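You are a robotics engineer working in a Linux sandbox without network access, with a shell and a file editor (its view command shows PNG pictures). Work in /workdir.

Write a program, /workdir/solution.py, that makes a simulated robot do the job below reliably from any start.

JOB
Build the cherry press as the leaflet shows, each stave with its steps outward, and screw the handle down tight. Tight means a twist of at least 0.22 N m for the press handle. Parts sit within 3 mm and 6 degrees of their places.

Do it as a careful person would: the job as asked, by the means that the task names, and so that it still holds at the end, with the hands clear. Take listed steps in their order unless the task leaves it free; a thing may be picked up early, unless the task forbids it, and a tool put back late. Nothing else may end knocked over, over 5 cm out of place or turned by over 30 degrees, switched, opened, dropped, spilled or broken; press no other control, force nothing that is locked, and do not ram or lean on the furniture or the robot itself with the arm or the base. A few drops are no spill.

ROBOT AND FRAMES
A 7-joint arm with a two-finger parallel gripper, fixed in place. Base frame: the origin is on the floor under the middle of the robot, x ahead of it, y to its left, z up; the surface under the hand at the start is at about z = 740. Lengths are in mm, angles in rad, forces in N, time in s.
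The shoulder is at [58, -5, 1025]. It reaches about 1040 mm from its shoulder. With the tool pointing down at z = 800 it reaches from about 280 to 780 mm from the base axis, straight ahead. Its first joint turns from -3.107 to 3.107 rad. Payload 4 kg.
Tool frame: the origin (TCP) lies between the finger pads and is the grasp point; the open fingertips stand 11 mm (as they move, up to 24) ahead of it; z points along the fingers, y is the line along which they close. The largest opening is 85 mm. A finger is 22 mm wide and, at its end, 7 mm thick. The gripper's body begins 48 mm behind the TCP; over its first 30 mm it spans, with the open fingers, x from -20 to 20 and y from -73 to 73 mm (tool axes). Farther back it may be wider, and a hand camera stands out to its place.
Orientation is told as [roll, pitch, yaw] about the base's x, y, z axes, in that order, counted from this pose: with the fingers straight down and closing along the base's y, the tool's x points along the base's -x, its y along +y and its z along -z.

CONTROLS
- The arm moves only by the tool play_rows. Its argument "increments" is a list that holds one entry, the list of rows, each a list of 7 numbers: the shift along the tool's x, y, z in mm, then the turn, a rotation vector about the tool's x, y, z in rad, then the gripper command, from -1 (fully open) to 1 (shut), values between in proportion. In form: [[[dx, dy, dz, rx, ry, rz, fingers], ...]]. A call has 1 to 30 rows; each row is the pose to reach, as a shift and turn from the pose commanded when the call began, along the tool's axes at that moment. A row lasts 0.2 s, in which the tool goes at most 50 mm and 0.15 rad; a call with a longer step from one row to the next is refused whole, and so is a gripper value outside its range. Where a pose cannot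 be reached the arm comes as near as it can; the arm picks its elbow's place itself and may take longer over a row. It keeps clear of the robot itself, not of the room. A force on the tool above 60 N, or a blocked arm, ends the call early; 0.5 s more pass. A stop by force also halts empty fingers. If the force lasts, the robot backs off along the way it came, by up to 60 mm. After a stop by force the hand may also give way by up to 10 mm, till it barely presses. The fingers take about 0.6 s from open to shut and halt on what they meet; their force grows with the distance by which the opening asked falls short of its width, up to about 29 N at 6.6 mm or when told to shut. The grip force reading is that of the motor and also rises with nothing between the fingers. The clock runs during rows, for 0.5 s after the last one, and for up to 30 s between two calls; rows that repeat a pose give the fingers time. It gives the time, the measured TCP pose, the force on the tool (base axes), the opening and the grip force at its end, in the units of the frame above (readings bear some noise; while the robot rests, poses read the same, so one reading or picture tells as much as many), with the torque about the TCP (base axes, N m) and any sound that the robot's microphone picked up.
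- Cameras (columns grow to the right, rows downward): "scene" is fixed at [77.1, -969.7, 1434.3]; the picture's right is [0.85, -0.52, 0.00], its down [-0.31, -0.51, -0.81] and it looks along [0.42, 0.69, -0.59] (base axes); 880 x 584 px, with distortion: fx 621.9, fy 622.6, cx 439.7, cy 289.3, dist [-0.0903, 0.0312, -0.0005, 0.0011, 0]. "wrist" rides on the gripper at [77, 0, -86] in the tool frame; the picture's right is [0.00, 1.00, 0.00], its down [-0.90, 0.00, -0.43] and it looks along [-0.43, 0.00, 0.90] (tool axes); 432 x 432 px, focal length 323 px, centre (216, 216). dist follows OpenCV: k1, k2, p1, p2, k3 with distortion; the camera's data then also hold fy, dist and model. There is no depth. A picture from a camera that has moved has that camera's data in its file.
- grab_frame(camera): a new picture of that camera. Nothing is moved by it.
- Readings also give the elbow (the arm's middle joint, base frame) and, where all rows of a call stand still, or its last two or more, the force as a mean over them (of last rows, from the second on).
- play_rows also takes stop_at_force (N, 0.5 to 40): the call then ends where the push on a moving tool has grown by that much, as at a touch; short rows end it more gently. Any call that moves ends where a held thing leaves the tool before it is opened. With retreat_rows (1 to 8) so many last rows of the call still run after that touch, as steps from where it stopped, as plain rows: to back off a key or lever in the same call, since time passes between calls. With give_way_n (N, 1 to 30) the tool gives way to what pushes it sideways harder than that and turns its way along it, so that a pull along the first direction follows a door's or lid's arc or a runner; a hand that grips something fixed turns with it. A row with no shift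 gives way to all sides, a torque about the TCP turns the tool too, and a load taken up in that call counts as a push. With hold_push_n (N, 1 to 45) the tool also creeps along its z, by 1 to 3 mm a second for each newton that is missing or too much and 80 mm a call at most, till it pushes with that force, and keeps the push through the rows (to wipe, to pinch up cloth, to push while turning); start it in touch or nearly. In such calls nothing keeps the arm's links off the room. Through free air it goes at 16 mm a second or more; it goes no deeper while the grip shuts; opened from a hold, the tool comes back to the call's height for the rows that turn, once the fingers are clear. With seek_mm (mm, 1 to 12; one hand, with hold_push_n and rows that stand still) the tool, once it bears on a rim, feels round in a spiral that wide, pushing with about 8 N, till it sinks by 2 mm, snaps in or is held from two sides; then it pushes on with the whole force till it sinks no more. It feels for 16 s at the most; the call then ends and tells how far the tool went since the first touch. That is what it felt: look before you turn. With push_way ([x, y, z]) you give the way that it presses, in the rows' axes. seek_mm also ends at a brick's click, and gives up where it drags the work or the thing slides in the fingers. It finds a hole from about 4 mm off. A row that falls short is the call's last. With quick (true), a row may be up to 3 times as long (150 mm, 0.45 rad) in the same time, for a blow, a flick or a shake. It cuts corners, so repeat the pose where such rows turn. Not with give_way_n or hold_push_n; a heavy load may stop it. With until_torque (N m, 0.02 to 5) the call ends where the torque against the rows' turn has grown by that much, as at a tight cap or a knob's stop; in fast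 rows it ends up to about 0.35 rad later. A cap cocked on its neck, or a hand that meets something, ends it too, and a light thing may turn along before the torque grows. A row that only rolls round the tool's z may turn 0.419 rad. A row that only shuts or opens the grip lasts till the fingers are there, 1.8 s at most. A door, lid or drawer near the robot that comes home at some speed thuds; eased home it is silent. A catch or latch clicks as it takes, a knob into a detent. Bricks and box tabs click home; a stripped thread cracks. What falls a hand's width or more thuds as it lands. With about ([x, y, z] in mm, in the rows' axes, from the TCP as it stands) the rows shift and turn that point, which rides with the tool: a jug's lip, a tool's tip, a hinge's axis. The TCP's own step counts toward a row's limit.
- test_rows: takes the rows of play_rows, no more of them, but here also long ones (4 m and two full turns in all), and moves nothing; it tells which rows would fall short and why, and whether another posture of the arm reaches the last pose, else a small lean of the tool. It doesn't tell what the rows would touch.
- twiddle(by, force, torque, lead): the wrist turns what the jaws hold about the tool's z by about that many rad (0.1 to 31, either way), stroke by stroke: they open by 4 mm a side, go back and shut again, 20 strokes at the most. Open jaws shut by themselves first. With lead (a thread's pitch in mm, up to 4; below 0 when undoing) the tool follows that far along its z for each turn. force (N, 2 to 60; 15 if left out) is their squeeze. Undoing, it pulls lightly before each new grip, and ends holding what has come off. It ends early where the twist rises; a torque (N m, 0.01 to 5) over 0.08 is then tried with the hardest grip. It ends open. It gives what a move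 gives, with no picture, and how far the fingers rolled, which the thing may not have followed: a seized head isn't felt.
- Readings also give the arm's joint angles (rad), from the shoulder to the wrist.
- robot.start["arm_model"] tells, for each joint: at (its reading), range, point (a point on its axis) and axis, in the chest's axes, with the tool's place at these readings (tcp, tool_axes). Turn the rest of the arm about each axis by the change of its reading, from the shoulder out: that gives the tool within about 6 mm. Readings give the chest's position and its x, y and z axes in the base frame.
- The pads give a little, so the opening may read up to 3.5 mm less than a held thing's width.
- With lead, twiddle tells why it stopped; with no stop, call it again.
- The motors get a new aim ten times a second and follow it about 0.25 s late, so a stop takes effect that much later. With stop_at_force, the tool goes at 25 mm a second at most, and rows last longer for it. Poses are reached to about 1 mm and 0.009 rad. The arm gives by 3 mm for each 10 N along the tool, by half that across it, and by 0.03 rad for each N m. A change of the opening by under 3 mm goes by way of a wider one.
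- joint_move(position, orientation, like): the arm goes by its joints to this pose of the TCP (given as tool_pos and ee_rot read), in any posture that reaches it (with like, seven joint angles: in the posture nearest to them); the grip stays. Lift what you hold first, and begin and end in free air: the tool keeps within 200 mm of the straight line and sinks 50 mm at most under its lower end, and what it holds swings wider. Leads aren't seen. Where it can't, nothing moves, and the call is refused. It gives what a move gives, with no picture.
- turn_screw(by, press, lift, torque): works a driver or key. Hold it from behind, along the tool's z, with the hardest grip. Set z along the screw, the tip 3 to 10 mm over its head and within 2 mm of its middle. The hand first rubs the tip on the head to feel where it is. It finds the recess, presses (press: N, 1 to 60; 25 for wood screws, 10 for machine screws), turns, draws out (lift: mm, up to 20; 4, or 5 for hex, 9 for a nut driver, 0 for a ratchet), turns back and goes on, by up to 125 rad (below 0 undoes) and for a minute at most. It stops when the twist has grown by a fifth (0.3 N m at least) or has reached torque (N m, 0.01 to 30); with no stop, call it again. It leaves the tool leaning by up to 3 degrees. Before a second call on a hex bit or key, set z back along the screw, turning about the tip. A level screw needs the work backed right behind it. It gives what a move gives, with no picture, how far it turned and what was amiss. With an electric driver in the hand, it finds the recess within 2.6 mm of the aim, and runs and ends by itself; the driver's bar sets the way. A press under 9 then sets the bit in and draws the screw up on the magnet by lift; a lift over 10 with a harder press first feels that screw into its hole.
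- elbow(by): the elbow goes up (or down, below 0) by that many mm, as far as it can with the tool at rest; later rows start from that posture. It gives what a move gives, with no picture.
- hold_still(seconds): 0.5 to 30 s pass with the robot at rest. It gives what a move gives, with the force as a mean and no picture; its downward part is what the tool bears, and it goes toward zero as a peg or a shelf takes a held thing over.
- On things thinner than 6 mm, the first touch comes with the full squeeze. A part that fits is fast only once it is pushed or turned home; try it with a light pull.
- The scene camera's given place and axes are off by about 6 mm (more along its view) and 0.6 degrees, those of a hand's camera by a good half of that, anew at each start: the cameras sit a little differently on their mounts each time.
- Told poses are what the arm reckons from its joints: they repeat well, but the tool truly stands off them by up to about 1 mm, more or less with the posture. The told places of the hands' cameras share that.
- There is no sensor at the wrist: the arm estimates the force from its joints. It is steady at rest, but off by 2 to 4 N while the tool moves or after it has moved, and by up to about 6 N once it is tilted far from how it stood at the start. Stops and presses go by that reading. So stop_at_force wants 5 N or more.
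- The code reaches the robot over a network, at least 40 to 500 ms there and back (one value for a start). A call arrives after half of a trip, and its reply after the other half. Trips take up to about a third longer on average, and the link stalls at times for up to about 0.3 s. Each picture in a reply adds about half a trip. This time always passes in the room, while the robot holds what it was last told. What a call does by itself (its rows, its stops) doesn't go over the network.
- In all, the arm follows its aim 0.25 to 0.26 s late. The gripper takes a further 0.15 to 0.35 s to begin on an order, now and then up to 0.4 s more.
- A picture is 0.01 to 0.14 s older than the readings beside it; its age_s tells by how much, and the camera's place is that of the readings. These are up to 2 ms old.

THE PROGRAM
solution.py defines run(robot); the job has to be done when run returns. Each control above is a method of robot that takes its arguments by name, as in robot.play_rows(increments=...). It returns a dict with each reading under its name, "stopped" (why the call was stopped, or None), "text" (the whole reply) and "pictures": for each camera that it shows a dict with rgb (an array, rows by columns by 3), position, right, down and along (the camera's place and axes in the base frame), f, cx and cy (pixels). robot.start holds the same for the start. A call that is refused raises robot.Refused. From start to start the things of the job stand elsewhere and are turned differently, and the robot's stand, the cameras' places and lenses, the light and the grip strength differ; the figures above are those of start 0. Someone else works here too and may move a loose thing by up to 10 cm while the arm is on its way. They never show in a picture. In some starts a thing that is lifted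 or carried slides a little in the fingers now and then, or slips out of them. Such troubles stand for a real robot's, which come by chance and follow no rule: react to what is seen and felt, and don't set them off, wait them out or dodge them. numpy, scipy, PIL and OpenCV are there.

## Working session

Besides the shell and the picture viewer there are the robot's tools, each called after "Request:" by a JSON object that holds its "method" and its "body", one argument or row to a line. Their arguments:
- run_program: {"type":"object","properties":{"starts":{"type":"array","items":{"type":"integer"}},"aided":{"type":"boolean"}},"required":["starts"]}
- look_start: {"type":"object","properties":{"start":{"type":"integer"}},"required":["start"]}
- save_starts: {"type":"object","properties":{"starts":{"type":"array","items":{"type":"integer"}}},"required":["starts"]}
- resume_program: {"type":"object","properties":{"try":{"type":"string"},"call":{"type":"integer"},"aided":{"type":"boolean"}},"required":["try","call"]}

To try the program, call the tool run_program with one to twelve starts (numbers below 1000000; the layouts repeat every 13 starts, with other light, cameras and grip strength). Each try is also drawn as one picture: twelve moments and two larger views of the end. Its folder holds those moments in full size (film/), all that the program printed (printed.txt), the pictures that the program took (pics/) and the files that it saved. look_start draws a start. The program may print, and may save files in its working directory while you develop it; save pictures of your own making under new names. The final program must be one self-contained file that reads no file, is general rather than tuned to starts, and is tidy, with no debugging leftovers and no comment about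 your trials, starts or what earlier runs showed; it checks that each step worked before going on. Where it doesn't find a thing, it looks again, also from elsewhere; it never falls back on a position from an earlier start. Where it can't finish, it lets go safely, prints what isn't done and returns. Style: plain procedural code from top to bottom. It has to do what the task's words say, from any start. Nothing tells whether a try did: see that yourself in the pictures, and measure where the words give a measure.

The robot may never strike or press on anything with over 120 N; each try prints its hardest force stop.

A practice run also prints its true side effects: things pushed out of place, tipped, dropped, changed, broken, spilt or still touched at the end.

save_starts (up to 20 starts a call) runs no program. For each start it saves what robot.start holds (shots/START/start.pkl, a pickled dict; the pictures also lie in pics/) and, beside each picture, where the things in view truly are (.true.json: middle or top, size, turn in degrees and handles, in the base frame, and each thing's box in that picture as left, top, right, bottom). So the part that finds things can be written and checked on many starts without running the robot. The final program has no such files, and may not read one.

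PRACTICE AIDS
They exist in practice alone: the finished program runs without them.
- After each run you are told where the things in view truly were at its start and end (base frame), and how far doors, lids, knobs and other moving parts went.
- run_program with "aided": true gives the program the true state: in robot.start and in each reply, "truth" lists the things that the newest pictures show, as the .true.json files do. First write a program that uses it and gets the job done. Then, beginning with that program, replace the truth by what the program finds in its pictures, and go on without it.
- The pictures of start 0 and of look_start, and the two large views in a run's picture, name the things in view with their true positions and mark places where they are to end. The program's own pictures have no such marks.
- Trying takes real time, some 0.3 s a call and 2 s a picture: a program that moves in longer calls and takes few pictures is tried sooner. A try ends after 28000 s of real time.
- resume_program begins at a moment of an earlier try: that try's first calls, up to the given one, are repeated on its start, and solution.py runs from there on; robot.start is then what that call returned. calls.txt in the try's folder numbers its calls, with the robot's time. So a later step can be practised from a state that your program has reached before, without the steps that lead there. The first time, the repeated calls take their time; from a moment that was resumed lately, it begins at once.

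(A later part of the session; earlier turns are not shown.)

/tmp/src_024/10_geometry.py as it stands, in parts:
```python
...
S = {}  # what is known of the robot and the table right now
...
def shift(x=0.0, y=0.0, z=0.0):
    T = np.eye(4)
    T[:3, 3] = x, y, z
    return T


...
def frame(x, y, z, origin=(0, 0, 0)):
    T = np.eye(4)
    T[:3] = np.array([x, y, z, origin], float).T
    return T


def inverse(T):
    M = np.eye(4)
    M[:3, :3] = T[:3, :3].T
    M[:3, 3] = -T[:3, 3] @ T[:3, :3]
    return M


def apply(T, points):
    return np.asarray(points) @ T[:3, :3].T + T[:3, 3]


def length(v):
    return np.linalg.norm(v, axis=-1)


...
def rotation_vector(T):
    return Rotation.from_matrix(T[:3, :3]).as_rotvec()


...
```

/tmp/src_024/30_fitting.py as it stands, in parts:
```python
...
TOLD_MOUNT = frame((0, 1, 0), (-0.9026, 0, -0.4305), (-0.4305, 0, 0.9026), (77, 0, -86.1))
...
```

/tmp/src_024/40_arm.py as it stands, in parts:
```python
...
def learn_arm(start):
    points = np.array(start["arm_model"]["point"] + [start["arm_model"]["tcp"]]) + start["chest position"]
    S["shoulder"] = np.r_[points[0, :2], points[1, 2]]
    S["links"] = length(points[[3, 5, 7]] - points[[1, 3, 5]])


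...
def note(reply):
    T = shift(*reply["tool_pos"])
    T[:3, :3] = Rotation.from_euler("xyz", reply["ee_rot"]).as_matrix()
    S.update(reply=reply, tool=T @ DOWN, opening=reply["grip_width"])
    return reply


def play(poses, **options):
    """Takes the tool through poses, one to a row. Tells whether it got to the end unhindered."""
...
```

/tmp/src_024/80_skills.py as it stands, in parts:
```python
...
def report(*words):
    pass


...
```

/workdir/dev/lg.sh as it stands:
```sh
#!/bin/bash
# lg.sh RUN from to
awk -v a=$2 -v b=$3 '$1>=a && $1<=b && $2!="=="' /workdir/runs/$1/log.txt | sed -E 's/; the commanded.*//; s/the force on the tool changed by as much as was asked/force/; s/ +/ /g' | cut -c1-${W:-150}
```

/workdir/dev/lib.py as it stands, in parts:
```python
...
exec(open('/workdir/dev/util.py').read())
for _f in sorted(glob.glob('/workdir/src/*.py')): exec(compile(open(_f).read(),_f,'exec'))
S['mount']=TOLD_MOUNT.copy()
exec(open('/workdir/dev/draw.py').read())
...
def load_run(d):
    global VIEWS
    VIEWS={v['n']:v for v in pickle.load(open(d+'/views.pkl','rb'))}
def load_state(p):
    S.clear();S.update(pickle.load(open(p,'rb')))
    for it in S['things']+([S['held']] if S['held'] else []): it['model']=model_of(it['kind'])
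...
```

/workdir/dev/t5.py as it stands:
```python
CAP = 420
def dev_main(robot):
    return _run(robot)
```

```bash
cd /workdir && cat > /tmp/c.py <<'E'
exec(open('/workdir/dev/lib.py').read())
np.set_printoptions(precision=2,suppress=True,linewidth=170)
def cam(p):
    c=frame(p["right"], p["down"], p["along"], p["position"]);c[:3,:3]=Rotation.from_matrix(c[:3,:3]).as_matrix();return c
seen=set()
for d in sorted(glob.glob('runs/*/views.pkl'))[::-1]:
    d=d[:-10]
    if d.split('start')[1] in seen or not os.path.exists(d+'/calls.pkl'): continue
    seen.add(d.split('start')[1]);load_run(d);calls={c[0]:c for c in pickle.load(open(d+'/calls.pkl','rb'))};X=[]
    for k,v in VIEWS.items():
        if v['cam']!='wrist': continue
        r=calls[k][3];has='tool_pos' in r
        if not has: r=calls.get(k-1,[{}]*4)[3]
        if 'tool_pos' not in r: continue
        note(r);M=inverse(TOLD_MOUNT)@inverse(S['tool'])@cam(v['meta']);X.append(np.r_[M[:3,3],rotation_vector(M)*1000])
    if len(X)>30 and (len(seen)<8 or np.abs(np.median(X,0)).max()>.3): print(d[5:],len(X),has,np.median(X,0),'first11',np.mean(X[:11],0),'sd',np.std(X,0),v['meta']['f'])
print(len(seen))
for f in sorted(glob.glob('shots/*/start.pkl'))[:6]:
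    r=pickle.load(open(f,'rb'));note(r);M=inverse(TOLD_MOUNT)@inverse(S['tool'])@cam(r['pictures']['wrist']);print(f,M[:3,3],rotation_vector(M)*1000)
print(list(r),list(r['pictures']['wrist']),r['arm_model'].keys() if isinstance(r['arm_model'],dict) else '',r['arm_model']['tcp'],r['tool_pos'],r['arm_model']['tool_axes'])
E
python3 /tmp/c.py; sed -n 1,22p src/65_knowing.py; grep -n "make_view\|TOLD_MOUNT" src/*.py; grep -n "^def snapshot" -A10 src/*.py;  grep -n "^def survey" -A22 src/*.py
```

```text
025_start179 85 False [ 0.   -0.04  3.66  0.44 -0.06  0.06] first11 [ 0.13 -0.08  3.82  0.74  0.47  0.53] sd [0.4  0.3  0.26 1.01 1.23 0.98] 322.7
022_start155 279 False [ 0.01  0.18  0.25 -0.01  0.08  0.34] first11 [0.15 0.57 0.31 0.17 1.05 0.54] sd [0.37 0.34 0.24 1.34 1.13 0.78] 322.7
022_start154 239 False [ 0.07 -0.01  0.18  0.57 -0.15  0.04] first11 [ 0.02 -0.19  0.33  1.23 -0.59  0.05] sd [0.33 0.29 0.25 0.89 0.95 0.87] 322.7
022_start153 298 False [ 0.05  0.09  0.24 -0.53  0.65 -0.08] first11 [ 0.16 -0.03  0.34 -0.66  1.79 -0.08] sd [0.31 0.27 0.26 2.06 1.71 1.16] 322.7
022_start152 281 False [-0.08 -1.09  0.21  0.18 -0.21  0.05] first11 [-0.03 -0.79  0.27 -0.58 -1.35 -0.17] sd [0.3  0.32 0.24 0.95 0.97 0.78] 322.7
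022_start151 228 False [ 0.02 -0.03  0.24  0.21  0.18 -0.41] first11 [ 0.23 -0.03  0.39  0.3  -0.29 -0.44] sd [0.33 0.33 0.3  0.69 0.8  0.72] 322.7
022_start150 215 False [-0.01  0.14  0.24  0.58 -1.79  3.47] first11 [ 0.24  0.54  0.11  1.86 -0.54  3.64] sd [0.34 0.33 0.29 1.44 1.93 1.8 ] 322.7
022_start148 207 False [ 0.12  0.19  0.36 -0.01 -0.06 -0.25] first11 [ 0.18  0.45  0.33 -0.26 -0.71 -1.09] sd [0.35 0.34 0.33 1.23 1.26 1.03] 322.7
022_start147 232 False [ 0.09 -0.09  0.21  0.87  0.96 -0.96] first11 [ 0.05 -0.2   0.42  1.46 -0.45 -1.39] sd [0.38 0.32 0.26 1.36 1.37 1.19] 322.7
022_start146 222 False [-0.09  0.09  0.3   0.26  0.26 -0.61] first11 [-0.01  0.58  0.4   0.1  -0.65 -1.79] sd [0.36 0.39 0.36 0.99 1.09 1.3 ] 322.7
022_start145 226 False [-0.02  0.16  0.27  0.35  0.11 -0.54] first11 [ 0.13  0.45  0.44 -0.17 -0.98 -0.74] sd [0.38 0.39 0.26 0.95 1.05 0.76] 322.7
022_start144 233 False [-0.04  0.1   0.27  0.56  0.25 -0.68] first11 [-0.17  0.04  0.24  1.92  0.07 -0.53] sd [0.32 0.32 0.27 1.56 1.4  1.28] 322.7
022_start143 233 False [ 0.06  0.09  0.23  0.46  0.65 -1.3 ] first11 [ 0.26  0.    0.35  1.13 -1.27 -1.12] sd [0.41 0.34 0.31 1.32 1.64 1.14] 322.7
021_start139 162 False [-0.09  0.13  0.29 -0.21 -0.43  1.14] first11 [-0.17  0.14  0.39 -0.83 -0.47  1.21] sd [0.35 0.37 0.3  1.15 1.2  0.87] 322.7
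021_start136 236 False [-0.    0.19  0.3   0.32  0.06  0.02] first11 [ 0.46  0.32  0.38  0.85 -0.62  0.02] sd [0.32 0.31 0.27 0.99 0.95 0.9 ] 322.7
021_start135 236 False [-0.03  0.19  0.33  0.27 -0.01 -0.1 ] first11 [ 0.3   0.03  0.38  0.37 -0.58 -0.74] sd [0.32 0.36 0.28 0.88 0.81 0.88] 322.7
021_start134 118 False [ 0.08  0.09  0.18  0.25  0.64 -1.29] first11 [ 0.27 -0.04  0.2   0.19 -0.58 -1.7 ] sd [0.26 0.25 0.19 0.86 0.97 0.75] 322.7
021_start130 119 False [-0.02 -0.01  0.28  0.28 -0.39  0.08] first11 [ 0.05  0.06  0.34  0.11 -1.12 -0.14] sd [0.33 0.3  0.26 0.88 0.88 0.83] 322.7
020_start140 134 False [ 0.13  0.07  0.29 -0.02  0.51 -0.15] first11 [ 0.16  0.3   0.23 -0.78  0.61  0.29] sd [0.31 0.31 0.26 1.26 0.99 1.04] 322.7
018_start142 229 False [ 0.04  0.11  0.2   0.18 -0.49  1.  ] first11 [ 0.5   0.17  0.3   0.18 -0.71  1.27] sd [0.35 0.31 0.34 0.95 0.99 1.1 ] 322.7
018_start137 269 False [-0.    0.13  0.28  0.31  0.43 -1.11] first11 [ 0.14  0.64  0.46 -0.4  -0.59 -1.31] sd [0.34 0.36 0.25 0.9  1.08 0.82] 322.7
018_start133 228 False [-0.04  0.16  0.24  0.01  0.33 -0.38] first11 [ 0.07  0.46  0.18 -0.47 -0.17 -0.45] sd [0.32 0.3  0.29 1.02 1.21 1.02] 322.7
017_start129 276 False [ 0.1   0.01  0.24  0.56 -0.62  1.97] first11 [ 0.37 -0.01  0.35  1.09  0.4   2.02] sd [0.31 0.28 0.29 1.14 1.27 1.05] 322.7
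017_start128 240 False [-0.07 -0.05  0.25  0.3  -0.01 -0.33] first11 [-0.24  0.04  0.46  0.43 -0.2  -0.07] sd [0.4  0.34 0.3  0.78 0.79 0.74] 322.7
017_start127 320 False [ 0.01  0.06  0.22  0.43  0.81 -1.18] first11 [ 0.08  0.01  0.27  1.32 -0.06 -1.11] sd [0.3  0.27 0.28 1.19 1.23 1.04] 322.7
017_start126 293 False [ 0.    0.11  0.22  0.23 -0.32  0.35] first11 [-0.03  0.25  0.28 -0.3  -0.53  0.37] sd [0.29 0.32 0.25 0.91 0.86 0.82] 322.7
017_start125 253 False [0.09 0.02 0.27 0.34 0.03 0.15] first11 [ 0.15  0.03  0.4   0.01 -0.41  0.28] sd [0.38 0.37 0.35 0.9  1.02 1.05] 322.7
017_start124 216 False [-0.09  0.11  0.29  0.38  0.16 -0.4 ] first11 [ 0.1   0.57  0.39  0.   -0.96 -1.13] sd [0.39 0.37 0.31 0.86 1.17 1.19] 322.7
017_start123 255 False [-0.06 -0.38  0.22  0.36 -0.22  0.26] first11 [-0.28 -0.15  0.19  1.15  0.28  0.34] sd [0.27 0.27 0.24 0.93 0.84 0.81] 322.7
017_start122 235 False [0.18 0.1  0.34 0.23 0.09 0.57] first11 [0.52 0.38 0.37 0.4  0.45 0.2 ] sd [0.35 0.38 0.38 1.24 1.4  1.1 ] 322.7
017_start120 252 False [-0.09  0.12  0.28  0.32 -0.18 -0.08] first11 [-0.15  0.53  0.3   0.74 -1.24 -0.28] sd [0.35 0.37 0.29 1.02 1.01 0.94] 322.7
017_start119 248 False [ 0.01  0.03  0.31  0.13  0.18 -0.5 ] first11 [-0.15  0.09  0.28 -0.09 -0.08 -0.34] sd [0.4  0.36 0.34 1.08 1.3  1.28] 322.7
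017_start118 297 False [-0.03  0.06  0.19  0.04 -0.44  1.12] first11 [-0.08  0.35  0.24  0.21  0.53  1.56] sd [0.29 0.29 0.26 1.   1.11 0.89] 322.7
016_start115 353 False [-0.1   0.18  0.36 -0.04 -0.91  1.34] first11 [-0.36  0.46  0.41  0.18 -0.51  2.17] sd [0.39 0.32 0.31 0.87 0.94 0.89] 322.7
016_start114 416 False [ 0.05  0.07  0.22  0.23  0.4  -0.94] first11 [ 0.36  0.41  0.3   0.62 -1.16 -0.84] sd [0.31 0.33 0.25 0.95 1.05 0.81] 322.7
016_start113 364 False [ 0.14  0.04  0.25 -0.16  0.43 -0.69] first11 [ 0.49  0.19  0.42 -0.58 -0.57 -1.01] sd [0.31 0.32 0.28 0.94 0.99 0.77] 322.7
016_start112 360 False [ 0.05  0.17  0.25  0.08  0.26 -1.6 ] first11 [-0.06  0.46  0.27  0.3  -1.29 -1.67] sd [0.29 0.28 0.27 1.25 1.29 0.85] 322.7
016_start111 377 False [ 0.14  0.08  0.23  0.53 -0.   -0.11] first11 [ 0.03  0.05  0.46  0.55 -0.95  0.15] sd [0.33 0.29 0.29 0.93 1.   0.85] 322.7
016_start110 348 False [ 0.04  0.03  0.27 -0.35  0.37 -0.91] first11 [ 0.32  0.08  0.31 -1.08 -2.22 -1.15] sd [0.3  0.3  0.27 1.55 1.39 1.03] 322.7
016_start109 353 False [ 0.16 -0.07  0.23  0.47  0.09 -0.26] first11 [ 0.19 -0.04  0.44  1.29 -0.65 -0.17] sd [0.37 0.35 0.3  0.93 1.06 0.88] 322.7
016_start108 281 False [-0.02 -0.06  0.18 -0.03 -0.72  0.35] first11 [-0.27  0.02  0.29 -0.42 -0.2   1.97] sd [0.47 0.34 0.34 1.16 1.21 1.03] 322.7
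016_start107 221 False [ 0.16 -0.01  0.31  0.19 -0.05  0.7 ] first11 [0.21 0.03 0.38 0.01 0.42 0.83] sd [0.34 0.32 0.3  0.91 0.94 0.73] 322.7
016_start105 298 False [0.1  0.17 0.2  0.14 0.17 0.81] first11 [ 0.12  0.54  0.24 -1.27  0.8   0.78] sd [0.3  0.35 0.32 1.66 1.54 1.16] 322.7
016_start104 332 False [-0.12  0.02  0.18 -0.21 -1.72  1.09] first11 [-0.14  0.43 -0.06 -1.17 -0.02  1.77] sd [0.28 0.36 0.31 1.32 1.66 1.17] 322.7
015_start9 244 False [-0.05 -0.02  0.27  0.28  0.23  1.12] first11 [ 0.08 -0.13  0.37 -0.74  1.48  1.41] sd [0.37 0.34 0.33 1.83 1.58 1.28] 322.7
015_start8 185 False [ 0.06  0.05  0.28  0.22  0.48 -1.1 ] first11 [ 0.08 -0.07  0.33  0.36  0.19 -1.23] sd [0.33 0.32 0.26 0.92 0.95 0.72] 322.7
015_start7 262 False [-0.11  0.15  0.26  0.2   0.83 -1.49] first11 [-0.24  0.36  0.33 -0.15 -0.78 -2.12] sd [0.37 0.34 0.33 0.97 1.23 1.11] 322.7
015_start4 753 False [-0.09 -0.02  0.16  0.28  1.01 -0.51] first11 [-0.06  0.37  0.13  1.41 -0.23 -0.95] sd [0.29 0.28 0.26 1.31 1.12 1.03] 322.7
015_start3 200 False [0.06 0.16 0.29 0.3  0.06 0.12] first11 [ 0.36  0.49  0.23  0.71  0.21 -0.74] sd [0.39 0.35 0.28 0.97 1.09 1.35] 322.7
015_start2 564 False [ 0.04 -0.05  0.19  0.24  0.33 -0.14] first11 [-0.11  0.24  0.2   0.91 -0.34  0.18] sd [0.29 0.26 0.24 0.9  0.83 0.75] 322.7
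015_start12 126 False [ 0.07  0.25  0.23  1.02  0.23 -0.38] first11 [ 0.29  0.55  0.25  1.79 -0.42 -0.36] sd [0.37 0.37 0.3  1.32 1.23 1.2 ] 322.7
015_start1 158 False [-0.1   0.08  0.27  0.3   0.34 -0.52] first11 [-0.16  0.28  0.36  0.36 -0.15 -0.81] sd [0.32 0.32 0.26 0.77 0.83 0.72] 322.7
015_start0 187 False [-0.11  0.12  0.19 -0.02  0.07 -0.77] first11 [-0.24  0.32  0.26 -0.42 -0.45 -1.42] sd [0.27 0.3  0.24 0.91 1.   0.85] 322.7
014_start6 159 False [-0.18  0.04  0.3   0.29 -0.3  -0.26] first11 [-0.32  0.03  0.39  0.04 -1.03 -0.9 ] sd [0.35 0.28 0.24 1.03 1.04 0.74] 322.7
014_start11 229 False [ 0.06  0.02  0.29  1.03  0.32 -0.66] first11 [ 0.28  0.04  0.35  1.67  0.94 -0.8 ] sd [0.32 0.32 0.4  1.8  1.42 1.28] 322.7
014_start10 129 False [ 0.01  0.24  0.28  0.39 -0.65  0.64] first11 [ 0.29  0.24  0.34 -0.85 -0.78  0.56] sd [0.31 0.3  0.3  1.1  1.12 0.93] 322.7
63
shots/0/start.pkl [0.2  0.18 0.25] [2.11 0.67 0.3 ]
shots/1/start.pkl [0.2  0.05 0.13] [-0.09 -0.88 -0.46]
shots/10/start.pkl [-0.4   0.09  0.27] [0.58 0.84 0.65]
shots/11/start.pkl [-0.45  0.41  0.31] [-1.66 -0.2   0.29]
shots/12/start.pkl [-0.13  0.    0.22] [-0.13  0.45 -0.1 ]
shots/13/start.pkl [-0.4   0.29 -0.11] [2.   1.44 0.55]
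['stopped', 'text', 'clock', 'tool_pos', 'ee_rot', 'force', 'moment', 'grip_width', 'finger_force', 'joint angles', 'elbow', 'chest position', 'chest axes', 'pictures', 'arm_model'] ['position', 'right', 'down', 'along', 'f', 'cx', 'cy', 'age_s', 'rgb'] dict_keys(['at', 'range', 'point', 'axis', 'slides', 'tcp', 'tool_axes']) [456.6, 48.7, 48.1] [456.6, 48.8, 1072.7] [[-1.0, 0.0, 0.0015], [0.0, 1.0, 0.0005], [-0.0015, 0.0005, -1.0]]

# ---------------------------------------------------------------- keeping track of the table

def begin(robot):
    S.clear()
    S.update(robot=robot, mount=TOLD_MOUNT, fingers=-1.0, held=None, tight=False, things=[], clutter=np.zeros((0, 3)))
    S["scene mount"] = np.eye(4)
    note(robot.start)
    S["aim"] = S["tool"]
    learn_arm(robot.start)
    glide(shift(z=max(5, 1120 - S["tool"][2, 3])) @ S["tool"])
    for height in (45, 0, 100):
        T = shift(z=height) @ survey_pose(heading(S["tool"][:2, 3] - S["shoulder"][:2]), False)
        if swing_to(joints_for(T)):
            break


def built():
    return [item for item in S["things"] if "seat" in item]


def loose(kind=None):
src/30_fitting.py:4:TOLD_MOUNT = frame((0, 1, 0), (-0.9026, 0, -0.4305), (-0.4305, 0, 0.9026), (77, 0, -86.1))
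src/30_fitting.py:8:def make_view(picture, opening=None):
src/30_fitting.py:21:                pose=camera if opening is None else camera @ inverse(TOLD_MOUNT), dist=picture.get("dist"),
src/40_arm.py:98:    view = make_view(S["robot"].grab_frame(camera="wrist")["pictures"]["wrist"], S["opening"])
src/40_arm.py:104:    return make_view(S["robot"].grab_frame(camera="scene")["pictures"]["scene"])
src/65_knowing.py:6:    S.update(robot=robot, mount=TOLD_MOUNT, fingers=-1.0, held=None, tight=False, things=[], clutter=np.zeros((0, 3)))
src/40_arm.py:97:def snapshot():
src/40_arm.py-98-    view = make_view(S["robot"].grab_frame(camera="wrist")["pictures"]["wrist"], S["opening"])
src/40_arm.py-99-    S["tool"] = view["pose"]
src/40_arm.py-100-    return view
src/40_arm.py-101-
src/40_arm.py-102-
src/40_arm.py-103-def scene_view():
src/40_arm.py-104-    return make_view(S["robot"].grab_frame(camera="scene")["pictures"]["scene"])
src/40_arm.py-105-
src/60_finding.py:355:def survey_pose(bearing, far):
src/60_finding.py-356-    radius, lean = (690, 0.68) if far else (400, 0.42)
src/60_finding.py-357-    return shift(*S["shoulder"][:2]) @ turn(z=bearing) @ shift(radius, 0, 1075) @ turn(y=PI - lean) @ turn(z=PI)
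src/60_finding.py-358-
src/60_finding.py-359-
src/60_finding.py:360:def survey(offset=0.0):
src/60_finding.py-361-    """A picture of the scene camera, then pictures from high over all of the table that the arm can reach."""
src/60_finding.py-362-    views, visited = [scene_view()], set()
src/60_finding.py-363-    while True:
src/60_finding.py-364-        ground = table_points(views) - S["shoulder"][:2]
src/60_finding.py-365-        wanted = []
src/60_finding.py-366-        for step, far in itertools.product(range(-7, 8), (False, True)):
src/60_finding.py-367-            spot = (830 if far else 470) * turn(z=step * 0.34 + offset)[:2, 0]
src/60_finding.py-368-            if (step, far) not in visited and (step == 0 or np.sum(length(ground - spot) < 130) > 40):
src/60_finding.py-369-                wanted.append((step, far))
src/60_finding.py-370-        if not wanted:
src/60_finding.py-371-            return views
src/60_finding.py-372-        step, far = min(wanted, key=lambda stop: (stop[0], stop[1] == stop[0] % 2))
src/60_finding.py-373-        visited.add((step, far))
src/60_finding.py-374-        if travel(survey_pose(step * 0.34 + offset, far)):
src/60_finding.py-375-            views.append(snapshot())
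src/60_finding.py-376-
```

Request:
{"method": "save_starts", "body": {
  "starts": [179,158,168,170,172,175,176,500,501,502,503,504,505,506,507,508,509,510,511,512]
}}

```text
shots/179: start.pkl, pics/000_scene.true.json, pics/000_wrist.true.json
shots/158: start.pkl, pics/000_scene.true.json, pics/000_wrist.true.json
shots/168: start.pkl, pics/000_scene.true.json, pics/000_wrist.true.json
shots/170: start.pkl, pics/000_scene.true.json, pics/000_wrist.true.json
shots/172: start.pkl, pics/000_scene.true.json, pics/000_wrist.true.json
shots/175: start.pkl, pics/000_scene.true.json, pics/000_wrist.true.json
shots/176: start.pkl, pics/000_scene.true.json, pics/000_wrist.true.json
shots/500: start.pkl, pics/000_scene.true.json, pics/000_wrist.true.json
shots/501: start.pkl, pics/000_scene.true.json, pics/000_wrist.true.json
shots/502: start.pkl, pics/000_scene.true.json, pics/000_wrist.true.json
shots/503: start.pkl, pics/000_scene.true.json, pics/000_wrist.true.json
shots/504: start.pkl, pics/000_scene.true.json, pics/000_wrist.true.json
shots/505: start.pkl, pics/000_scene.true.json, pics/000_wrist.true.json
shots/506: start.pkl, pics/000_scene.true.json, pics/000_wrist.true.json
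shots/507: start.pkl, pics/000_scene.true.json, pics/000_wrist.true.json
shots/508: start.pkl, pics/000_scene.true.json, pics/000_wrist.true.json
shots/509: start.pkl, pics/000_scene.true.json, pics/000_wrist.true.json
shots/510: start.pkl, pics/000_scene.true.json, pics/000_wrist.true.json
shots/511: start.pkl, pics/000_scene.true.json, pics/000_wrist.true.json
shots/512: start.pkl, pics/000_scene.true.json, pics/000_wrist.true.json
```

```bash
cd /workdir && python3 - <<'E'
exec(open('/workdir/dev/lib.py').read())
np.set_printoptions(precision=1,suppress=True,linewidth=170)
def cam(p):
    c=frame(p["right"], p["down"], p["along"], p["position"]);c[:3,:3]=Rotation.from_matrix(c[:3,:3]).as_matrix();return c
X=[]
for f in sorted(glob.glob('shots/*/start.pkl')):
    r=pickle.load(open(f,'rb'));note(r);M=inverse(TOLD_MOUNT)@inverse(S['tool'])@cam(r['pictures']['wrist']);X.append(np.r_[M[:3,3],rotation_vector(M)*1000])
    if length(M[:3,3])>0.9 or length(X[-1][3:])>4: print(f,X[-1])
print(len(X),np.median(X,0),np.abs(X).max(0))
E
python3 - <<'E'
def sub(p,a,b):
    p='/workdir/src/'+p;s=open(p).read();assert s.count(a)==1,a;open(p,'w').write(s.replace(a,b))
sub('30_fitting.py','TOLD_MOUNT = frame((0, 1, 0), (-0.9026, 0, -0.4305), (-0.4305, 0, 0.9026), (77, 0, -86.1))','CAMERA_AXES = (0, 1, 0), (-0.9026, 0, -0.4305), (-0.4305, 0, 0.9026)  # of the hand camera, in the tool\'s axes')
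sub('30_fitting.py','inverse(TOLD_MOUNT)','inverse(S["told mount"])')
sub('65_knowing.py','''def begin(robot):
    S.clear()
    S.update(robot=robot, mount=TOLD_MOUNT, fingers''','''def told_mount():
    """Where the robot reckons that its camera sits on the hand: a mean over the readings at a few steps upward."""
    places = []
    for _ in range(10):
        play([shift(z=4) @ S["aim"]] * 4)
        picture = S["robot"].grab_frame(camera="wrist")["pictures"]["wrist"]
        places.append(apply(inverse(S["tool"]), picture["position"]))
    return frame(*CAMERA_AXES, np.mean(places, 0))


def begin(robot):
    S.clear()
    S.update(robot=robot, fingers''')
sub('65_knowing.py','''    learn_arm(robot.start)
''','''    learn_arm(robot.start)
    S["mount"] = S["told mount"] = told_mount()
    report("told mount", S["mount"][:3, 3] * 10)
''')
E
sed -i "s/^S\['mount'\]=TOLD_MOUNT.copy()/TOLD_MOUNT=frame(*CAMERA_AXES,(77,0,-86.1));S['mount']=S['told mount']=TOLD_MOUNT.copy()/; s/^    S.clear();S.update(pickle.load(open(p,'rb')))/&;S.setdefault('told mount',TOLD_MOUNT)/" dev/lib.py
python3 - <<'E'
import pickle,glob
z=[pickle.load(open(f,'rb'))['tool_pos'] for f in glob.glob('/workdir/shots/*/start.pkl')]
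import numpy as np;print(np.min(z,0),np.max(z,0))
E
grep -n "^def swing_to" -A26 src/50_paths.py
```

```text
shots/15/start.pkl [ 0.1  0.1  2.9 -0.6 -2.   1.1]
shots/158/start.pkl [ 0.2 -0.   2.4 -1.4 -0.9 -0.4]
shots/179/start.pkl [ 0.   0.4  3.7 -0.1 -2.1  0.1]
41 [-0.   0.1  0.2 -0.1 -0.4  0.3] [0.7 0.5 3.7 2.1 2.8 2.4]
[  20.4 -457.2 1018.4] [ 495.   445.6 1127.9]
162:def swing_to(q):
163-    """Goes straight to a posture by the joints. Tells whether it got there, or None if that is refused."""
164-    T = pose_for(q)[0]
165-    angles = Rotation.from_matrix((T @ DOWN)[:3, :3]).as_euler("xyz")
166-    try:
167-        note(S["robot"].joint_move(position=T[:3, 3].tolist(), orientation=angles.tolist(),
168-                                   like=np.insert(q, 2, 0).tolist()))
169-    except S["robot"].Refused as why:
170-        report("refused", str(why)[:200])
171-        return None
172-    arrived = not S["reply"]["stopped"] and difference(S["tool"], T)[0] < 3
173-    S["aim"] = T if arrived else S["tool"]
174-    return arrived
175-
176-
177-def go_leg(a, b):
178-    """Goes from one posture to another. Long legs go by the joints, because rows would let the elbow wander."""
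179-    if np.abs(b - a)[[0, 3, 5]].max() < 0.3:
180-        return play(paced([S["aim"]] + [pose_for(q)[0] for q in chain([a, b])[1:]], 0.8))
181-    first, half, last = (pose_for(q)[0][:3, 3] for q in (a, (a + b) / 2, b))
182-    straight = length(half - (first + last) / 2) < 150 and half[2] > min(first[2], last[2]) - 25
183-    arrived = swing_to(b) if straight and np.abs(b - a).max() < 2.4 else None
184-    return go_leg(a, (a + b) / 2) and go_leg((a + b) / 2, b) if arrived is None else arrived
185-
186-
187-def posture_now():
188-    q = joints_for(S["tool"], 0.5)
```

```bash
cd /workdir && sed -i 's/play(\[shift(z=4) @ S\["aim"\]\] \* 4)/play([shift(z=2) @ S["aim"]] * 4)/' src/65_knowing.py && sed -i 's/^CAP = 420/CAP = 900/' dev/t5.py && python3 dev/mk.py dev/t5.py
```

```text
(no output)
```

Request:
{"method": "run_program", "body": {
  "starts": [179,158,152,15,153],
  "aided": true
}}

```text
start 179: the program ran to its end; ended at 1069 s after 547 calls; force stops 0; side effects: none; picture: runs/027_start179/film.png
truly, at the start (base frame, mm): cherry press pan middle [628.0, -110.0, 844.0], turned -49.0 degrees; oak stave middle [932.0, 115.0, 749.0], turned 36.0 degrees; oak stave middle [902.0, -88.0, 749.0], turned 125.0 degrees; oak stave middle [741.0, -224.0, 749.0], turned 133.0 degrees; oak stave middle [942.0, 197.0, 749.0], turned 25.0 degrees; oak stave middle [566.0, 181.0, 749.0], turned -139.0 degrees; oak stave middle [510.0, 130.0, 749.0], turned 15.0 degrees; oak stave middle [639.0, 136.0, 749.0], turned 135.0 degrees; oak stave middle [435.0, -8.0, 749.0], turned 81.0 degrees; wide hoop middle [316.0, -209.0, 748.0], turned 51.0 degrees; narrow hoop middle [503.0, -315.0, 748.0], turned -68.0 degrees; pressing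 plunger middle [412.0, -479.0, 790.0], turned 147.0 degrees; spacer block middle [589.0, 60.0, 748.0], turned 23.0 degrees; spacer block middle [703.0, 233.0, 748.0], turned 11.0 degrees; thrust collar middle [776.0, 277.0, 746.0], turned -145.0 degrees; press handle middle [158.0, -418.0, 756.0], turned -11.0 degrees
truly, at the end (base frame, mm): cherry press pan middle [628.0, -110.0, 844.0], turned -49.0 degrees; oak stave middle [925.0, 129.0, 749.0], turned 37.0 degrees; oak stave middle [582.0, -97.0, 845.0], turned 86.0 degrees; oak stave middle [596.0, -139.0, 845.0], turned 131.0 degrees; oak stave middle [894.0, 285.0, 749.0], turned 31.0 degrees; oak stave middle [601.0, -58.0, 845.0], turned 42.0 degrees; oak stave middle [676.0, -144.0, 845.0], turned -139.0 degrees; oak stave middle [696.0, -105.0, 845.0], turned -94.0 degrees; oak stave middle [681.0, -62.0, 845.0], turned -49.0 degrees; wide hoop middle [316.0, -209.0, 748.0], turned 51.0 degrees; narrow hoop middle [503.0, -315.0, 748.0], turned -68.0 degrees; pressing plunger middle [412.0, -479.0, 790.0], turned 147.0 degrees; spacer block middle [589.0, 60.0, 748.0], turned 23.0 degrees; spacer block middle [703.0, 233.0, 748.0], turned 11.0 degrees; thrust collar middle [776.0, 277.0, 746.0], turned -145.0 degrees; press handle middle [158.0, -418.0, 756.0], turned -11.0 degrees
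The stave slipped out of the fingers.
        ^^^^^^^^^^^^^^^^^^^^^^^^^^^^^
TimeoutError: dev cap

calls 540 real 900 cpu 123

start 158: the program ran to its end; ended at 1035 s after 557 calls; force stops 0; side effects: none; picture: runs/027_start158/film.png
truly, at the start (base frame, mm): cherry press pan middle [466.0, 366.0, 844.0], turned -41.0 degrees; oak stave middle [44.0, 483.0, 749.0], turned -71.0 degrees; oak stave middle [578.0, 523.0, 749.0], turned 79.0 degrees; oak stave middle [314.0, 794.0, 749.0], turned 102.0 degrees; oak stave middle [472.0, 591.0, 749.0], turned -30.0 degrees; oak stave middle [121.0, 497.0, 760.0], turned -36.0 degrees; oak stave middle [59.0, 677.0, 749.0], turned 36.0 degrees; oak stave middle [176.0, 349.0, 749.0], turned -70.0 degrees; oak stave middle [472.0, 512.0, 749.0], turned 77.0 degrees; wide hoop middle [542.0, 127.0, 748.0], turned -30.0 degrees; narrow hoop middle [657.0, 264.0, 748.0], turned -46.0 degrees; pressing plunger middle [848.0, 186.0, 790.0], turned -123.0 degrees; spacer block middle [234.0, 447.0, 748.0], turned -38.0 degrees; spacer block middle [125.0, 449.0, 748.0], turned 146.0 degrees; thrust collar middle [326.0, 261.0, 746.0], turned -29.0 degrees; press handle middle [733.0, -17.0, 756.0], turned 97.0 degrees
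truly, at the end (base frame, mm): cherry press pan middle [466.0, 366.0, 844.0], turned -41.0 degrees; oak stave middle [512.0, 420.0, 845.0], turned -42.0 degrees; oak stave middle [417.0, 373.0, 845.0], turned 94.0 degrees; oak stave middle [240.0, 844.0, 749.0], turned 94.0 degrees; oak stave middle [431.0, 414.0, 845.0], turned 48.0 degrees; oak stave middle [437.0, 334.0, 845.0], turned 138.0 degrees; oak stave middle [532.0, 380.0, 845.0], turned -86.0 degrees; oak stave middle [518.0, 339.0, 845.0], turned -131.0 degrees; oak stave middle [479.0, 320.0, 845.0], turned -176.0 degrees; wide hoop middle [542.0, 127.0, 748.0], turned -30.0 degrees; narrow hoop middle [657.0, 264.0, 748.0], turned -46.0 degrees; pressing plunger middle [848.0, 186.0, 790.0], turned -123.0 degrees; spacer block middle [234.0, 447.0, 748.0], turned -38.0 degrees; spacer block middle [125.0, 448.0, 748.0], turned 146.0 degrees; thrust collar middle [326.0, 261.0, 746.0], turned -29.0 degrees; press handle middle [733.0, -17.0, 756.0], turned 97.0 degrees
        ^^^^^^^^^^^^^^^^^^^^^^^^^^^^^
TimeoutError: dev cap

calls 548 real 901 cpu 116

start 152: the program ran to its end; ended at 1016 s after 579 calls; force stops 0; side effects: none; picture: runs/027_start152/film.png
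truly, at the start (base frame, mm): cherry press pan middle [379.0, 450.0, 844.0], turned -45.0 degrees; oak stave middle [-7.0, 567.0, 749.0], turned 27.0 degrees; oak stave middle [270.0, 509.0, 749.0], turned 128.0 degrees; oak stave middle [155.0, 556.0, 749.0], turned 61.0 degrees; oak stave middle [265.0, 817.0, 749.0], turned 3.0 degrees; oak stave middle [81.0, 452.0, 749.0], turned 10.0 degrees; oak stave middle [493.0, 617.0, 749.0], turned 31.0 degrees; oak stave middle [416.0, 763.0, 749.0], turned -109.0 degrees; oak stave middle [176.0, 491.0, 749.0], turned -131.0 degrees; wide hoop middle [434.0, 197.0, 748.0], turned 13.0 degrees; narrow hoop middle [592.0, 368.0, 748.0], turned 47.0 degrees; pressing plunger middle [734.0, 232.0, 790.0], turned -29.0 degrees; spacer block middle [266.0, 327.0, 748.0], turned 158.0 degrees; spacer block middle [17.0, 700.0, 748.0], turned 58.0 degrees; thrust collar middle [193.0, 396.0, 746.0], turned -113.0 degrees; press handle middle [666.0, 99.0, 756.0], turned -47.0 degrees
truly, at the end (base frame, mm): cherry press pan middle [379.0, 450.0, 844.0], turned -45.0 degrees; oak stave middle [331.0, 460.0, 845.0], turned 90.0 degrees; oak stave middle [429.0, 500.0, 845.0], turned -45.0 degrees; oak stave middle [348.0, 501.0, 845.0], turned 45.0 degrees; oak stave middle [446.0, 460.0, 845.0], turned -90.0 degrees; oak stave middle [429.0, 419.0, 845.0], turned -135.0 degrees; oak stave middle [348.0, 420.0, 845.0], turned 135.0 degrees; oak stave middle [392.0, 685.0, 749.0], turned -128.0 degrees; oak stave middle [388.0, 402.0, 845.0], turned 180.0 degrees; wide hoop middle [434.0, 197.0, 748.0], turned 13.0 degrees; narrow hoop middle [592.0, 368.0, 748.0], turned 47.0 degrees; pressing plunger middle [734.0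, 232.0, 790.0], turned -29.0 degrees; spacer block middle [266.0, 327.0, 748.0], turned 158.0 degrees; spacer block middle [17.0, 700.0, 748.0], turned 58.0 degrees; thrust collar middle [193.0, 396.0, 746.0], turned -113.0 degrees; press handle middle [666.0, 99.0, 756.0], turned -47.0 degrees
The stave slipped out of the fingers.
        ^^^^^^^^^^^^^^^^^^^^^^^^^^^^^
TimeoutError: dev cap

calls 578 real 901 cpu 130

start 15: the program ran to its end; ended at 1059 s after 536 calls; force stops 0; side effects: none; picture: runs/027_start15/film.png
truly, at the start (base frame, mm): cherry press pan middle [466.0, 366.0, 844.0], turned -41.0 degrees; oak stave middle [44.0, 483.0, 749.0], turned -71.0 degrees; oak stave middle [578.0, 523.0, 749.0], turned 79.0 degrees; oak stave middle [314.0, 794.0, 749.0], turned 102.0 degrees; oak stave middle [472.0, 591.0, 749.0], turned -30.0 degrees; oak stave middle [121.0, 497.0, 760.0], turned -36.0 degrees; oak stave middle [59.0, 677.0, 749.0], turned 36.0 degrees; oak stave middle [176.0, 349.0, 749.0], turned -70.0 degrees; oak stave middle [472.0, 512.0, 749.0], turned 77.0 degrees; wide hoop middle [542.0, 127.0, 748.0], turned -30.0 degrees; narrow hoop middle [657.0, 264.0, 748.0], turned -46.0 degrees; pressing plunger middle [848.0, 186.0, 790.0], turned -123.0 degrees; spacer block middle [234.0, 447.0, 748.0], turned -38.0 degrees; spacer block middle [125.0, 449.0, 748.0], turned 146.0 degrees; thrust collar middle [326.0, 261.0, 746.0], turned -29.0 degrees; press handle middle [733.0, -17.0, 756.0], turned 97.0 degrees
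truly, at the end (base frame, mm): cherry press pan middle [466.0, 366.0, 844.0], turned -41.0 degrees; oak stave middle [517.0, 338.0, 845.0], turned -131.0 degrees; oak stave middle [418.0, 373.0, 845.0], turned 94.0 degrees; oak stave middle [314.0, 794.0, 749.0], turned 102.0 degrees; oak stave middle [432.0, 414.0, 845.0], turned 48.0 degrees; oak stave middle [437.0, 334.0, 845.0], turned 138.0 degrees; oak stave middle [531.0, 380.0, 845.0], turned -87.0 degrees; oak stave middle [513.0, 419.0, 845.0], turned -42.0 degrees; oak stave middle [479.0, 319.0, 845.0], turned -176.0 degrees; wide hoop middle [542.0, 127.0, 748.0], turned -30.0 degrees; narrow hoop middle [657.0, 264.0, 748.0], turned -46.0 degrees; pressing plunger middle [848.0, 186.0, 790.0], turned -123.0 degrees; spacer block middle [234.0, 447.0, 748.0], turned -38.0 degrees; spacer block middle [125.0, 448.0, 748.0], turned 146.0 degrees; thrust collar middle [326.0, 261.0, 746.0], turned -29.0 degrees; press handle middle [733.0, -17.0, 756.0], turned 97.0 degrees
        ^^^^^^^^^^^^^^^^^^^^^^^^^^^^^
TimeoutError: dev cap

calls 534 real 901 cpu 117

start 153: the program ran to its end; ended at 1038 s after 563 calls; force stops 0; side effects: none; picture: runs/027_start153/film.png
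truly, at the start (base frame, mm): cherry press pan middle [628.0, -110.0, 844.0], turned -49.0 degrees; oak stave middle [932.0, 115.0, 749.0], turned 36.0 degrees; oak stave middle [902.0, -88.0, 749.0], turned 125.0 degrees; oak stave middle [741.0, -224.0, 749.0], turned 133.0 degrees; oak stave middle [942.0, 197.0, 749.0], turned 25.0 degrees; oak stave middle [566.0, 181.0, 749.0], turned -139.0 degrees; oak stave middle [510.0, 130.0, 749.0], turned 15.0 degrees; oak stave middle [639.0, 136.0, 749.0], turned 135.0 degrees; oak stave middle [435.0, -8.0, 749.0], turned 81.0 degrees; wide hoop middle [316.0, -209.0, 748.0], turned 51.0 degrees; narrow hoop middle [503.0, -315.0, 748.0], turned -68.0 degrees; pressing plunger middle [412.0, -479.0, 790.0], turned 147.0 degrees; spacer block middle [589.0, 60.0, 748.0], turned 23.0 degrees; spacer block middle [703.0, 233.0, 748.0], turned 11.0 degrees; thrust collar middle [776.0, 277.0, 746.0], turned -145.0 degrees; press handle middle [158.0, -418.0, 756.0], turned -11.0 degrees
truly, at the end (base frame, mm): cherry press pan middle [628.0, -110.0, 844.0], turned -49.0 degrees; oak stave middle [932.0, 115.0, 749.0], turned 36.0 degrees; oak stave middle [582.0, -98.0, 845.0], turned 86.0 degrees; oak stave middle [681.0, -63.0, 845.0], turned -49.0 degrees; oak stave middle [942.0, 197.0, 749.0], turned 25.0 degrees; oak stave middle [748.0, 1.0, 775.0], turned 123.0 degrees; oak stave middle [595.0, -139.0, 845.0], turned 131.0 degrees; oak stave middle [600.0, -58.0, 845.0], turned 42.0 degrees; wide hoop middle [321.0, -144.0, 748.0], turned 49.0 degrees; narrow hoop middle [503.0, -315.0, 748.0], turned -68.0 degrees; pressing plunger middle [412.0, -479.0, 790.0], turned 147.0 degrees; spacer block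 middle [589.0, 60.0, 748.0], turned 23.0 degrees; spacer block middle [703.0, 233.0, 748.0], turned 11.0 degrees; thrust collar middle [776.0, 277.0, 746.0], turned -145.0 degrees; stave holder middle [798.0, 68.0, 749.0], turned -135.0 degrees; canning jar middle [1167.0, -78.0, 799.0], turned -121.0 degrees
The stave slipped out of the fingers.
The stave slipped out of the fingers.
The stave slipped out of the fingers.
        ^^^^^^^^^^^^^^^^^^^^^^^^^^^^^
TimeoutError: dev cap

calls 557 real 901 cpu 129
```

```bash
cd /workdir && cp /tmp/solution_final_023.py solution.py; for s in 179 158 152 15 153; do grep "told mount" runs/027_start$s/log.txt; python3 dev/recal2.py 027_start$s; grep " down -5" runs/027_start$s/log.txt | sed -E 's/.*down -5 \[([^]]*)\].*/\1/' | awk '{printf "%s ",$3} END{print ""}'; done; grep -n "high\|slipped\|aside" runs/027_start153/log.txt | head; W=120 dev/lg.sh 027_start153 470 560 | tail -22
```

```text
20 told mount [ 750.3    0.  -828.6]
179 gap-0.0px sup 0.807 high 0
-0. -0.4 -0.1 -0.8 0.4 -0.3 0.1 0.3 -0.3 -0.2 -0.4 -0.1 -0.5 
20 told mount [ 762.1    1.8 -836.5]
158 gap+0.4px sup 0.811 high 0
-0.6 -0.8 -0.3 -0.5 -0.2 -1. -0.5 -0.3 -0.5 -0.6 -0.2 -0.8 -0.3 -1. 
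20 told mount [ 780.4    2.3 -855.4]
152 gap+0.4px sup 0.802 high 0
-0.2 -0.1 0.1 -0.7 0. -0.5 -0.4 -0.5 -0.2 -0.8 -0.1 -0.9 0.1 -1.1 
20 told mount [ 758.    -1.1 -832.4]
t15 gap+0.1px sup 0.792 high 0
-0.3 -0.5 -0.2 -0.3 -0.6 -0. -0.6 0.5 -0.4 -0.4 -0.3 -0.5 -0.4 -0.6 
20 told mount [ 767.9   -2.2 -859.6]
153 gap+0.2px sup 0.795 high 0
-0.9 -0.2 0.1 -0.8 0.1 -0.3 0.4 -0.3 -1.2 0.3 -1.3 0.3 
516 fixture 0.882 [-0.2 0.6 -0.1] [-0.1 0.1 0.1]
518 hold 0.824 [-0. -0. 0.1] [-0. -0. -0.] 33.9
518 fixture 0.847 [-0.6 0.3 -0.3] [-0.1 0.1 0.1]
520 down -5 [ 0.8 -0.4 0.3] [-1.3, -1.8, 6.8] [0.3, 0.27, 0.26]
521 hold 0.829 [-0.1 0. 0.1] [ 0. -0.2 0. ] 33.9
524 plan stave e0.83 at[813. 159. 800.] d[-0.4 -0.3 0.2] tilt 0/0 (pan top 0.537)
530 pregrasp 0.595 0.973 [-0.1 -0.5 -0. ]
534 hold 0.817 [-0.1 0. 0.3] [ 0.2 -0.1 0. ] 9.9
534 refused it found no way there; nothing moved
534 refused it found no way there; nothing moved
536 refused it found no way there; nothing moved
538 refused it found no way there; nothing moved
538 refused it found no way there; nothing moved
539 ! joint_move the held thing left the tool
547 recover stave [787.1 -10.5 847.8] stave e0.87 at[931. 114. 749.] d[-0.8 -1.3 -0.3] tilt 90/90
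551 rack 0.803 [-0.1 -0.2 0.1]
551 plan stave e0.85 at[932. 114. 749.] d[-0.4 -1.1 -0.3] tilt 90/90 None
551 push None
555 rack 0.833 [-0.1 -0.2 0.1]
555 plan stave e0.90 at[932. 114. 749.] d[-0.4 -1.5 0.3] tilt 90/90 None
555 push None
557 Traceback (most recent call last):
```

```bash
cd /workdir && W=150 dev/lg.sh 027_start153 0 560 | grep -v " hold \| fixture \| down -5\|refused\| rack 0\|pregrasp" | cut -c1-140; grep -n "^def recover" -B2 -A42 src/65_knowing.py; grep -n "^def inspect" -A48 src/65_knowing.py
```

```text
20 told mount [ 767.9 -2.2 -859.6]
60 plan stave e0.87 at[639. 135. 749.] d[-0.3 -1.2 -0.3] tilt 90/90 (rack width 7.9)
84 plan stave e0.76 at[777. 124. 800.] d[-1. 0.3 0.2] tilt 0/0 (pan top 0.545)
105 ! play_rows stopped in row 9: force
110 left stave e0.60 at[ 595. -139. 844.] d[ 0.2 -0.5 -1.1] tilt 1/0 [ 0.1 0.2 -0.4] [ 0.4 0.4 -0.4] True
117 plan stave e0.94 at[434. -8. 749.] d[-0.6 -0.4 -0.3] tilt 90/90 (None width 8.02)
133 ! play_rows stopped in row 5: force
133 down -4 [ 0.2 -0.4 0.2] [0.3, 2.4, 1.5] [-0.33, 0.21, 0.12]
142 plan stave e0.93 at[ 315. -381. 749.] d[-0. -1.2 -0.2] tilt 90/90 (rack width 5.22)
160 ! play_rows stopped in row 9: force
164 plan stave e0.82 at[812. 160. 800.] d[-0.5 0.6 0.2] tilt 0/0 (pan top 0.799)
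182 ! play_rows stopped in row 9: force
187 left stave e0.62 at[600. -60. 843.] d[-0.3 -2.1 -1.5] tilt 0/0 [-0.5 -0.8 -0.8] [ 0.1 0.2 -0. ] True
195 plan stave e0.85 at[510. 129. 749.] d[-0.2 -1.2 -0.3] tilt 90/90 (None width 8.05)
214 ! play_rows stopped in row 5: force
214 down -4 [0. 0.1 0. ] [-0.7, 0.6, -0.2] [-0.2, 0.18, 0.12]
223 plan stave e0.93 at[ 464. -157. 749.] d[-0.6 -0.8 -0.3] tilt 90/90 (rack width 5.44)
231 ! play_rows stopped in row 6: the held thing left the tool
239 recover stave [ 464.5 -156.5 793.8] stave e0.93 at[ 464. -157. 749.] d[ 0.1 -1.2 -0.3] tilt 90/90
243 plan stave e0.85 at[ 464. -158. 749.] d[-0.2 -1.9 -0.3] tilt 90/90 (rack width 5.44)
261 ! play_rows stopped in row 9: force
265 plan stave e0.83 at[777. 124. 800.] d[0. 0.3 0.2] tilt 0/0 (pan top 0.869)
281 slid (0.7 0.2) 0.738 0.815 189 205
290 left stave e0.67 at[ 676. -145. 843.] d[-0.2 -0.5 -2. ] tilt 0/0 [ 0.3 0.2 -1.3] [ 0.1 -0.3 -0. ] True
298 plan stave e0.92 at[ 741. -225. 749.] d[-0.3 -1.2 -0.3] tilt 90/90 (None width 10.6)
317 ! play_rows stopped in row 5: force
317 down -4 [0.6 0.4 0.1] [2.0, 0.7, 0.7] [0.02, 0.41, -0.04]
326 plan stave e0.93 at[ 345. -367. 749.] d[ 0.1 -0.5 -0.3] tilt 90/90 (rack width 7.7)
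335 ! play_rows stopped in row 1: the held thing left the tool
343 recover stave [ 345.8 -366.9 794.1] stave e0.92 at[ 349. -364. 749.] d[-0.6 -1.4 -0.3] tilt 90/90
347 plan stave e0.92 at[ 350. -364. 749.] d[-0.3 -0.8 -0.2] tilt 90/90 (rack width 7.7)
361 slid (0.7 0.2) 0.79 0.841 469 482
369 plan stave e0.81 at[777. 124. 800.] d[0. 0.3 0.2] tilt 0/0 (rack middle 3.27)
391 plan stave e0.81 at[706. 54. 800.] d[0.1 0.8 0.2] tilt 0/0 (pan top 0.333)
413 left stave e0.54 at[681. -63. 844.] d[ 0. 0.1 -1.1] tilt 1/0 [ 0.4 1.5 -0.4] [ 0.1 -0.5 0. ] True
421 plan stave e0.89 at[902. -90. 749.] d[-0.5 -1.7 -0.3] tilt 90/90 (None width 9.26)
434 slid (0.7 0.2) 0.76 0.91 385 420
440 down -4 [-0. -0.1 -0.2] [-0.3, -0.4, 8.1] [0.4, 0.31, 0.18]
449 plan stave e0.91 at[ 344. -366. 749.] d[-0.5 -0.4 -0.3] tilt 90/90 (rack width 4.65)
472 plan stave e0.81 at[813. 159. 800.] d[ 0.6 -0.3 0.2] tilt 0/0 (pan top 0.242)
494 left stave e0.59 at[582. -99. 844.] d[-0.1 -1. -0.7] tilt 1/0 [ 0.8 -0.6 -0.1] [ 0.6 -0.3 -0.3] True
501 plan stave e0.90 at[565. 181. 748.] d[-1. -0.3 -1.1] tilt 90/90 (rack width 4.95)
514 slid (0.7 0.2) 0.693 0.861 437 493
524 plan stave e0.83 at[813. 159. 800.] d[-0.4 -0.3 0.2] tilt 0/0 (pan top 0.537)
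539 ! joint_move the held thing left the tool
547 recover stave [787.1 -10.5 847.8] stave e0.87 at[931. 114. 749.] d[-0.8 -1.3 -0.3] tilt 90/90
551 plan stave e0.85 at[932. 114. 749.] d[-0.4 -1.1 -0.3] tilt 90/90 None
551 push None
555 plan stave e0.90 at[932. 114. 749.] d[-0.4 -1.5 0.3] tilt 90/90 None
555 push None
557 Traceback (most recent call last):
208-
209-
210:def recover(kind, place):
211-    """Looks for a lost part around a place, then in and around the pan."""
212-    back_out(70)
213-    for centre in (place, S["pan"]["pose"][:3, 3]):
214-        points = cylinder(50, 20, 100, 6) + (centre[0], centre[1], TABLE)
215-        views = look_around(points, 290, (0, 35, 35), S["things"])
216-        item = find_anyhow(kind, views, centre, 180, S["things"]) if len(views) >= 2 else None
217-        report("recover", kind, centre, item)
218-        if item and item["edges"] > 0.5:
219-            S["things"].append(dict(item, moved=True))
220-            return
221-
222-
223-def check_press():
224-    """Looks at the press from all round. Parts that are plainly out of place count as loose again."""
225-    views = look_around(apply(S["pan"]["pose"], cylinder(60, 80, 190, 6)), 260, (27, 40, 40), S["things"])
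226-    pan = thing("pan", S["pan"]["pose"])
227-    fit([pan], views, (5, 3, 2), leeway((3, 3, 0.05), (1e-4, 1e-4, 0.03)), things_without(S["pan"]))
228-    set_pose(S["pan"], pan["pose"])
229-    for item in built():
230-        others, seen = things_without(item), thing(item["kind"], item["pose"])
231-        if support(item, views, others)[1] > 60:
232-            fit([seen], views, (4, 2.5, 2), leeway((1, 1, 1), (0.02, 0.02, 0.02)), others)
233-            report("check", judge(seen, views, others), support(item, views, others)[1], middle_of(seen) - middle_of(item), is_at(seen, item["pose"]))
234-            if judge(seen, views, others)["edges"] < 0.3 or not is_at(seen, item["pose"]):
235-                report("redo", item)
236-                del item["seat"]
237-
131:def inspect(item):
132-    """Looks closely at a loose part and those around it. Tells whether the part is still about."""
133-    kind, place, views = item["kind"], middle_of(item), []
134-    back_out(max(48, S["opening"]))
135-    for slant in (20, 35, 35):
136-        view = look_at(landmarks(item), 140 + 1.3 * item["model"]["radius"], slant, views, [item])
137-        views += [view] if view else []
138-        if len(views) < 2:
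139-            continue
140-        others = things_without(item)
141-        fresh = bed_down(best_fit(kind, [item["pose"]], views, others, FREE), views, others)
142-        if claim_seat(item, fresh):
143-            return True
144-        if fresh["edges"] < GOOD[kind]:
145-            again = find_anyhow(kind, views, place, 130, others)
146-            report("again", fresh, again)
147-            fresh = again if again and again["edges"] > fresh["edges"] and again["merit"] > fresh["merit"] else fresh
148-        if not is_real(fresh):
149-            forget(item)
150-            return False
151-        moved = length(middle_of(fresh) - middle_of(item))
152-        item.update(fresh)
153-        if claim_seat(item, fresh) or fresh["edges"] >= GOOD[kind] and moved < 25:
154-            break
155-    if len(views) >= 2:
156-        review_neighbours(item, views)
157-        look_for_strays(views, middle_of(item), 110)
158-    return True
159-
160-
161-def review_neighbours(item, views):
162-    """Brings the places of the rack and the loose parts that these views show up to date."""
163-    if sum(support(S["rack"], [view], S["things"])[1] > 80 for view in views) >= 2:
164-        firmness = leeway((1, 1, 0.05), (1e-4, 1e-4, 0.005))
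165-        rack = best_fit("rack", [S["rack"]["pose"]], views, things_without(S["rack"]), firmness)
166-        if rack["edges"] > 0.75:
167-            report("rack", rack["edges"], middle_of(rack) - middle_of(S["rack"]))
168-            set_pose(S["rack"], rack["pose"])
169-    for other in loose():
170-        shown = [view for view in views if project(view, landmarks(other))[1].all()]
171-        if other is item or len(shown) < 2 or support(other, shown, S["things"])[1] < 60:
172-            continue
173-        rest = things_without(other)
174-        fresh = best_fit(other["kind"], [other["pose"]], shown, rest, FREE)
175-        if fresh["edges"] < 0.5:
176-            other["edges"] = fresh["edges"]
177-            fresh = find(other["kind"], views, middle_of(other), 130, rest)
178-        if fresh and fresh["edges"] > 0.6:
179-            other.update(bed_down(fresh, shown, rest))
```

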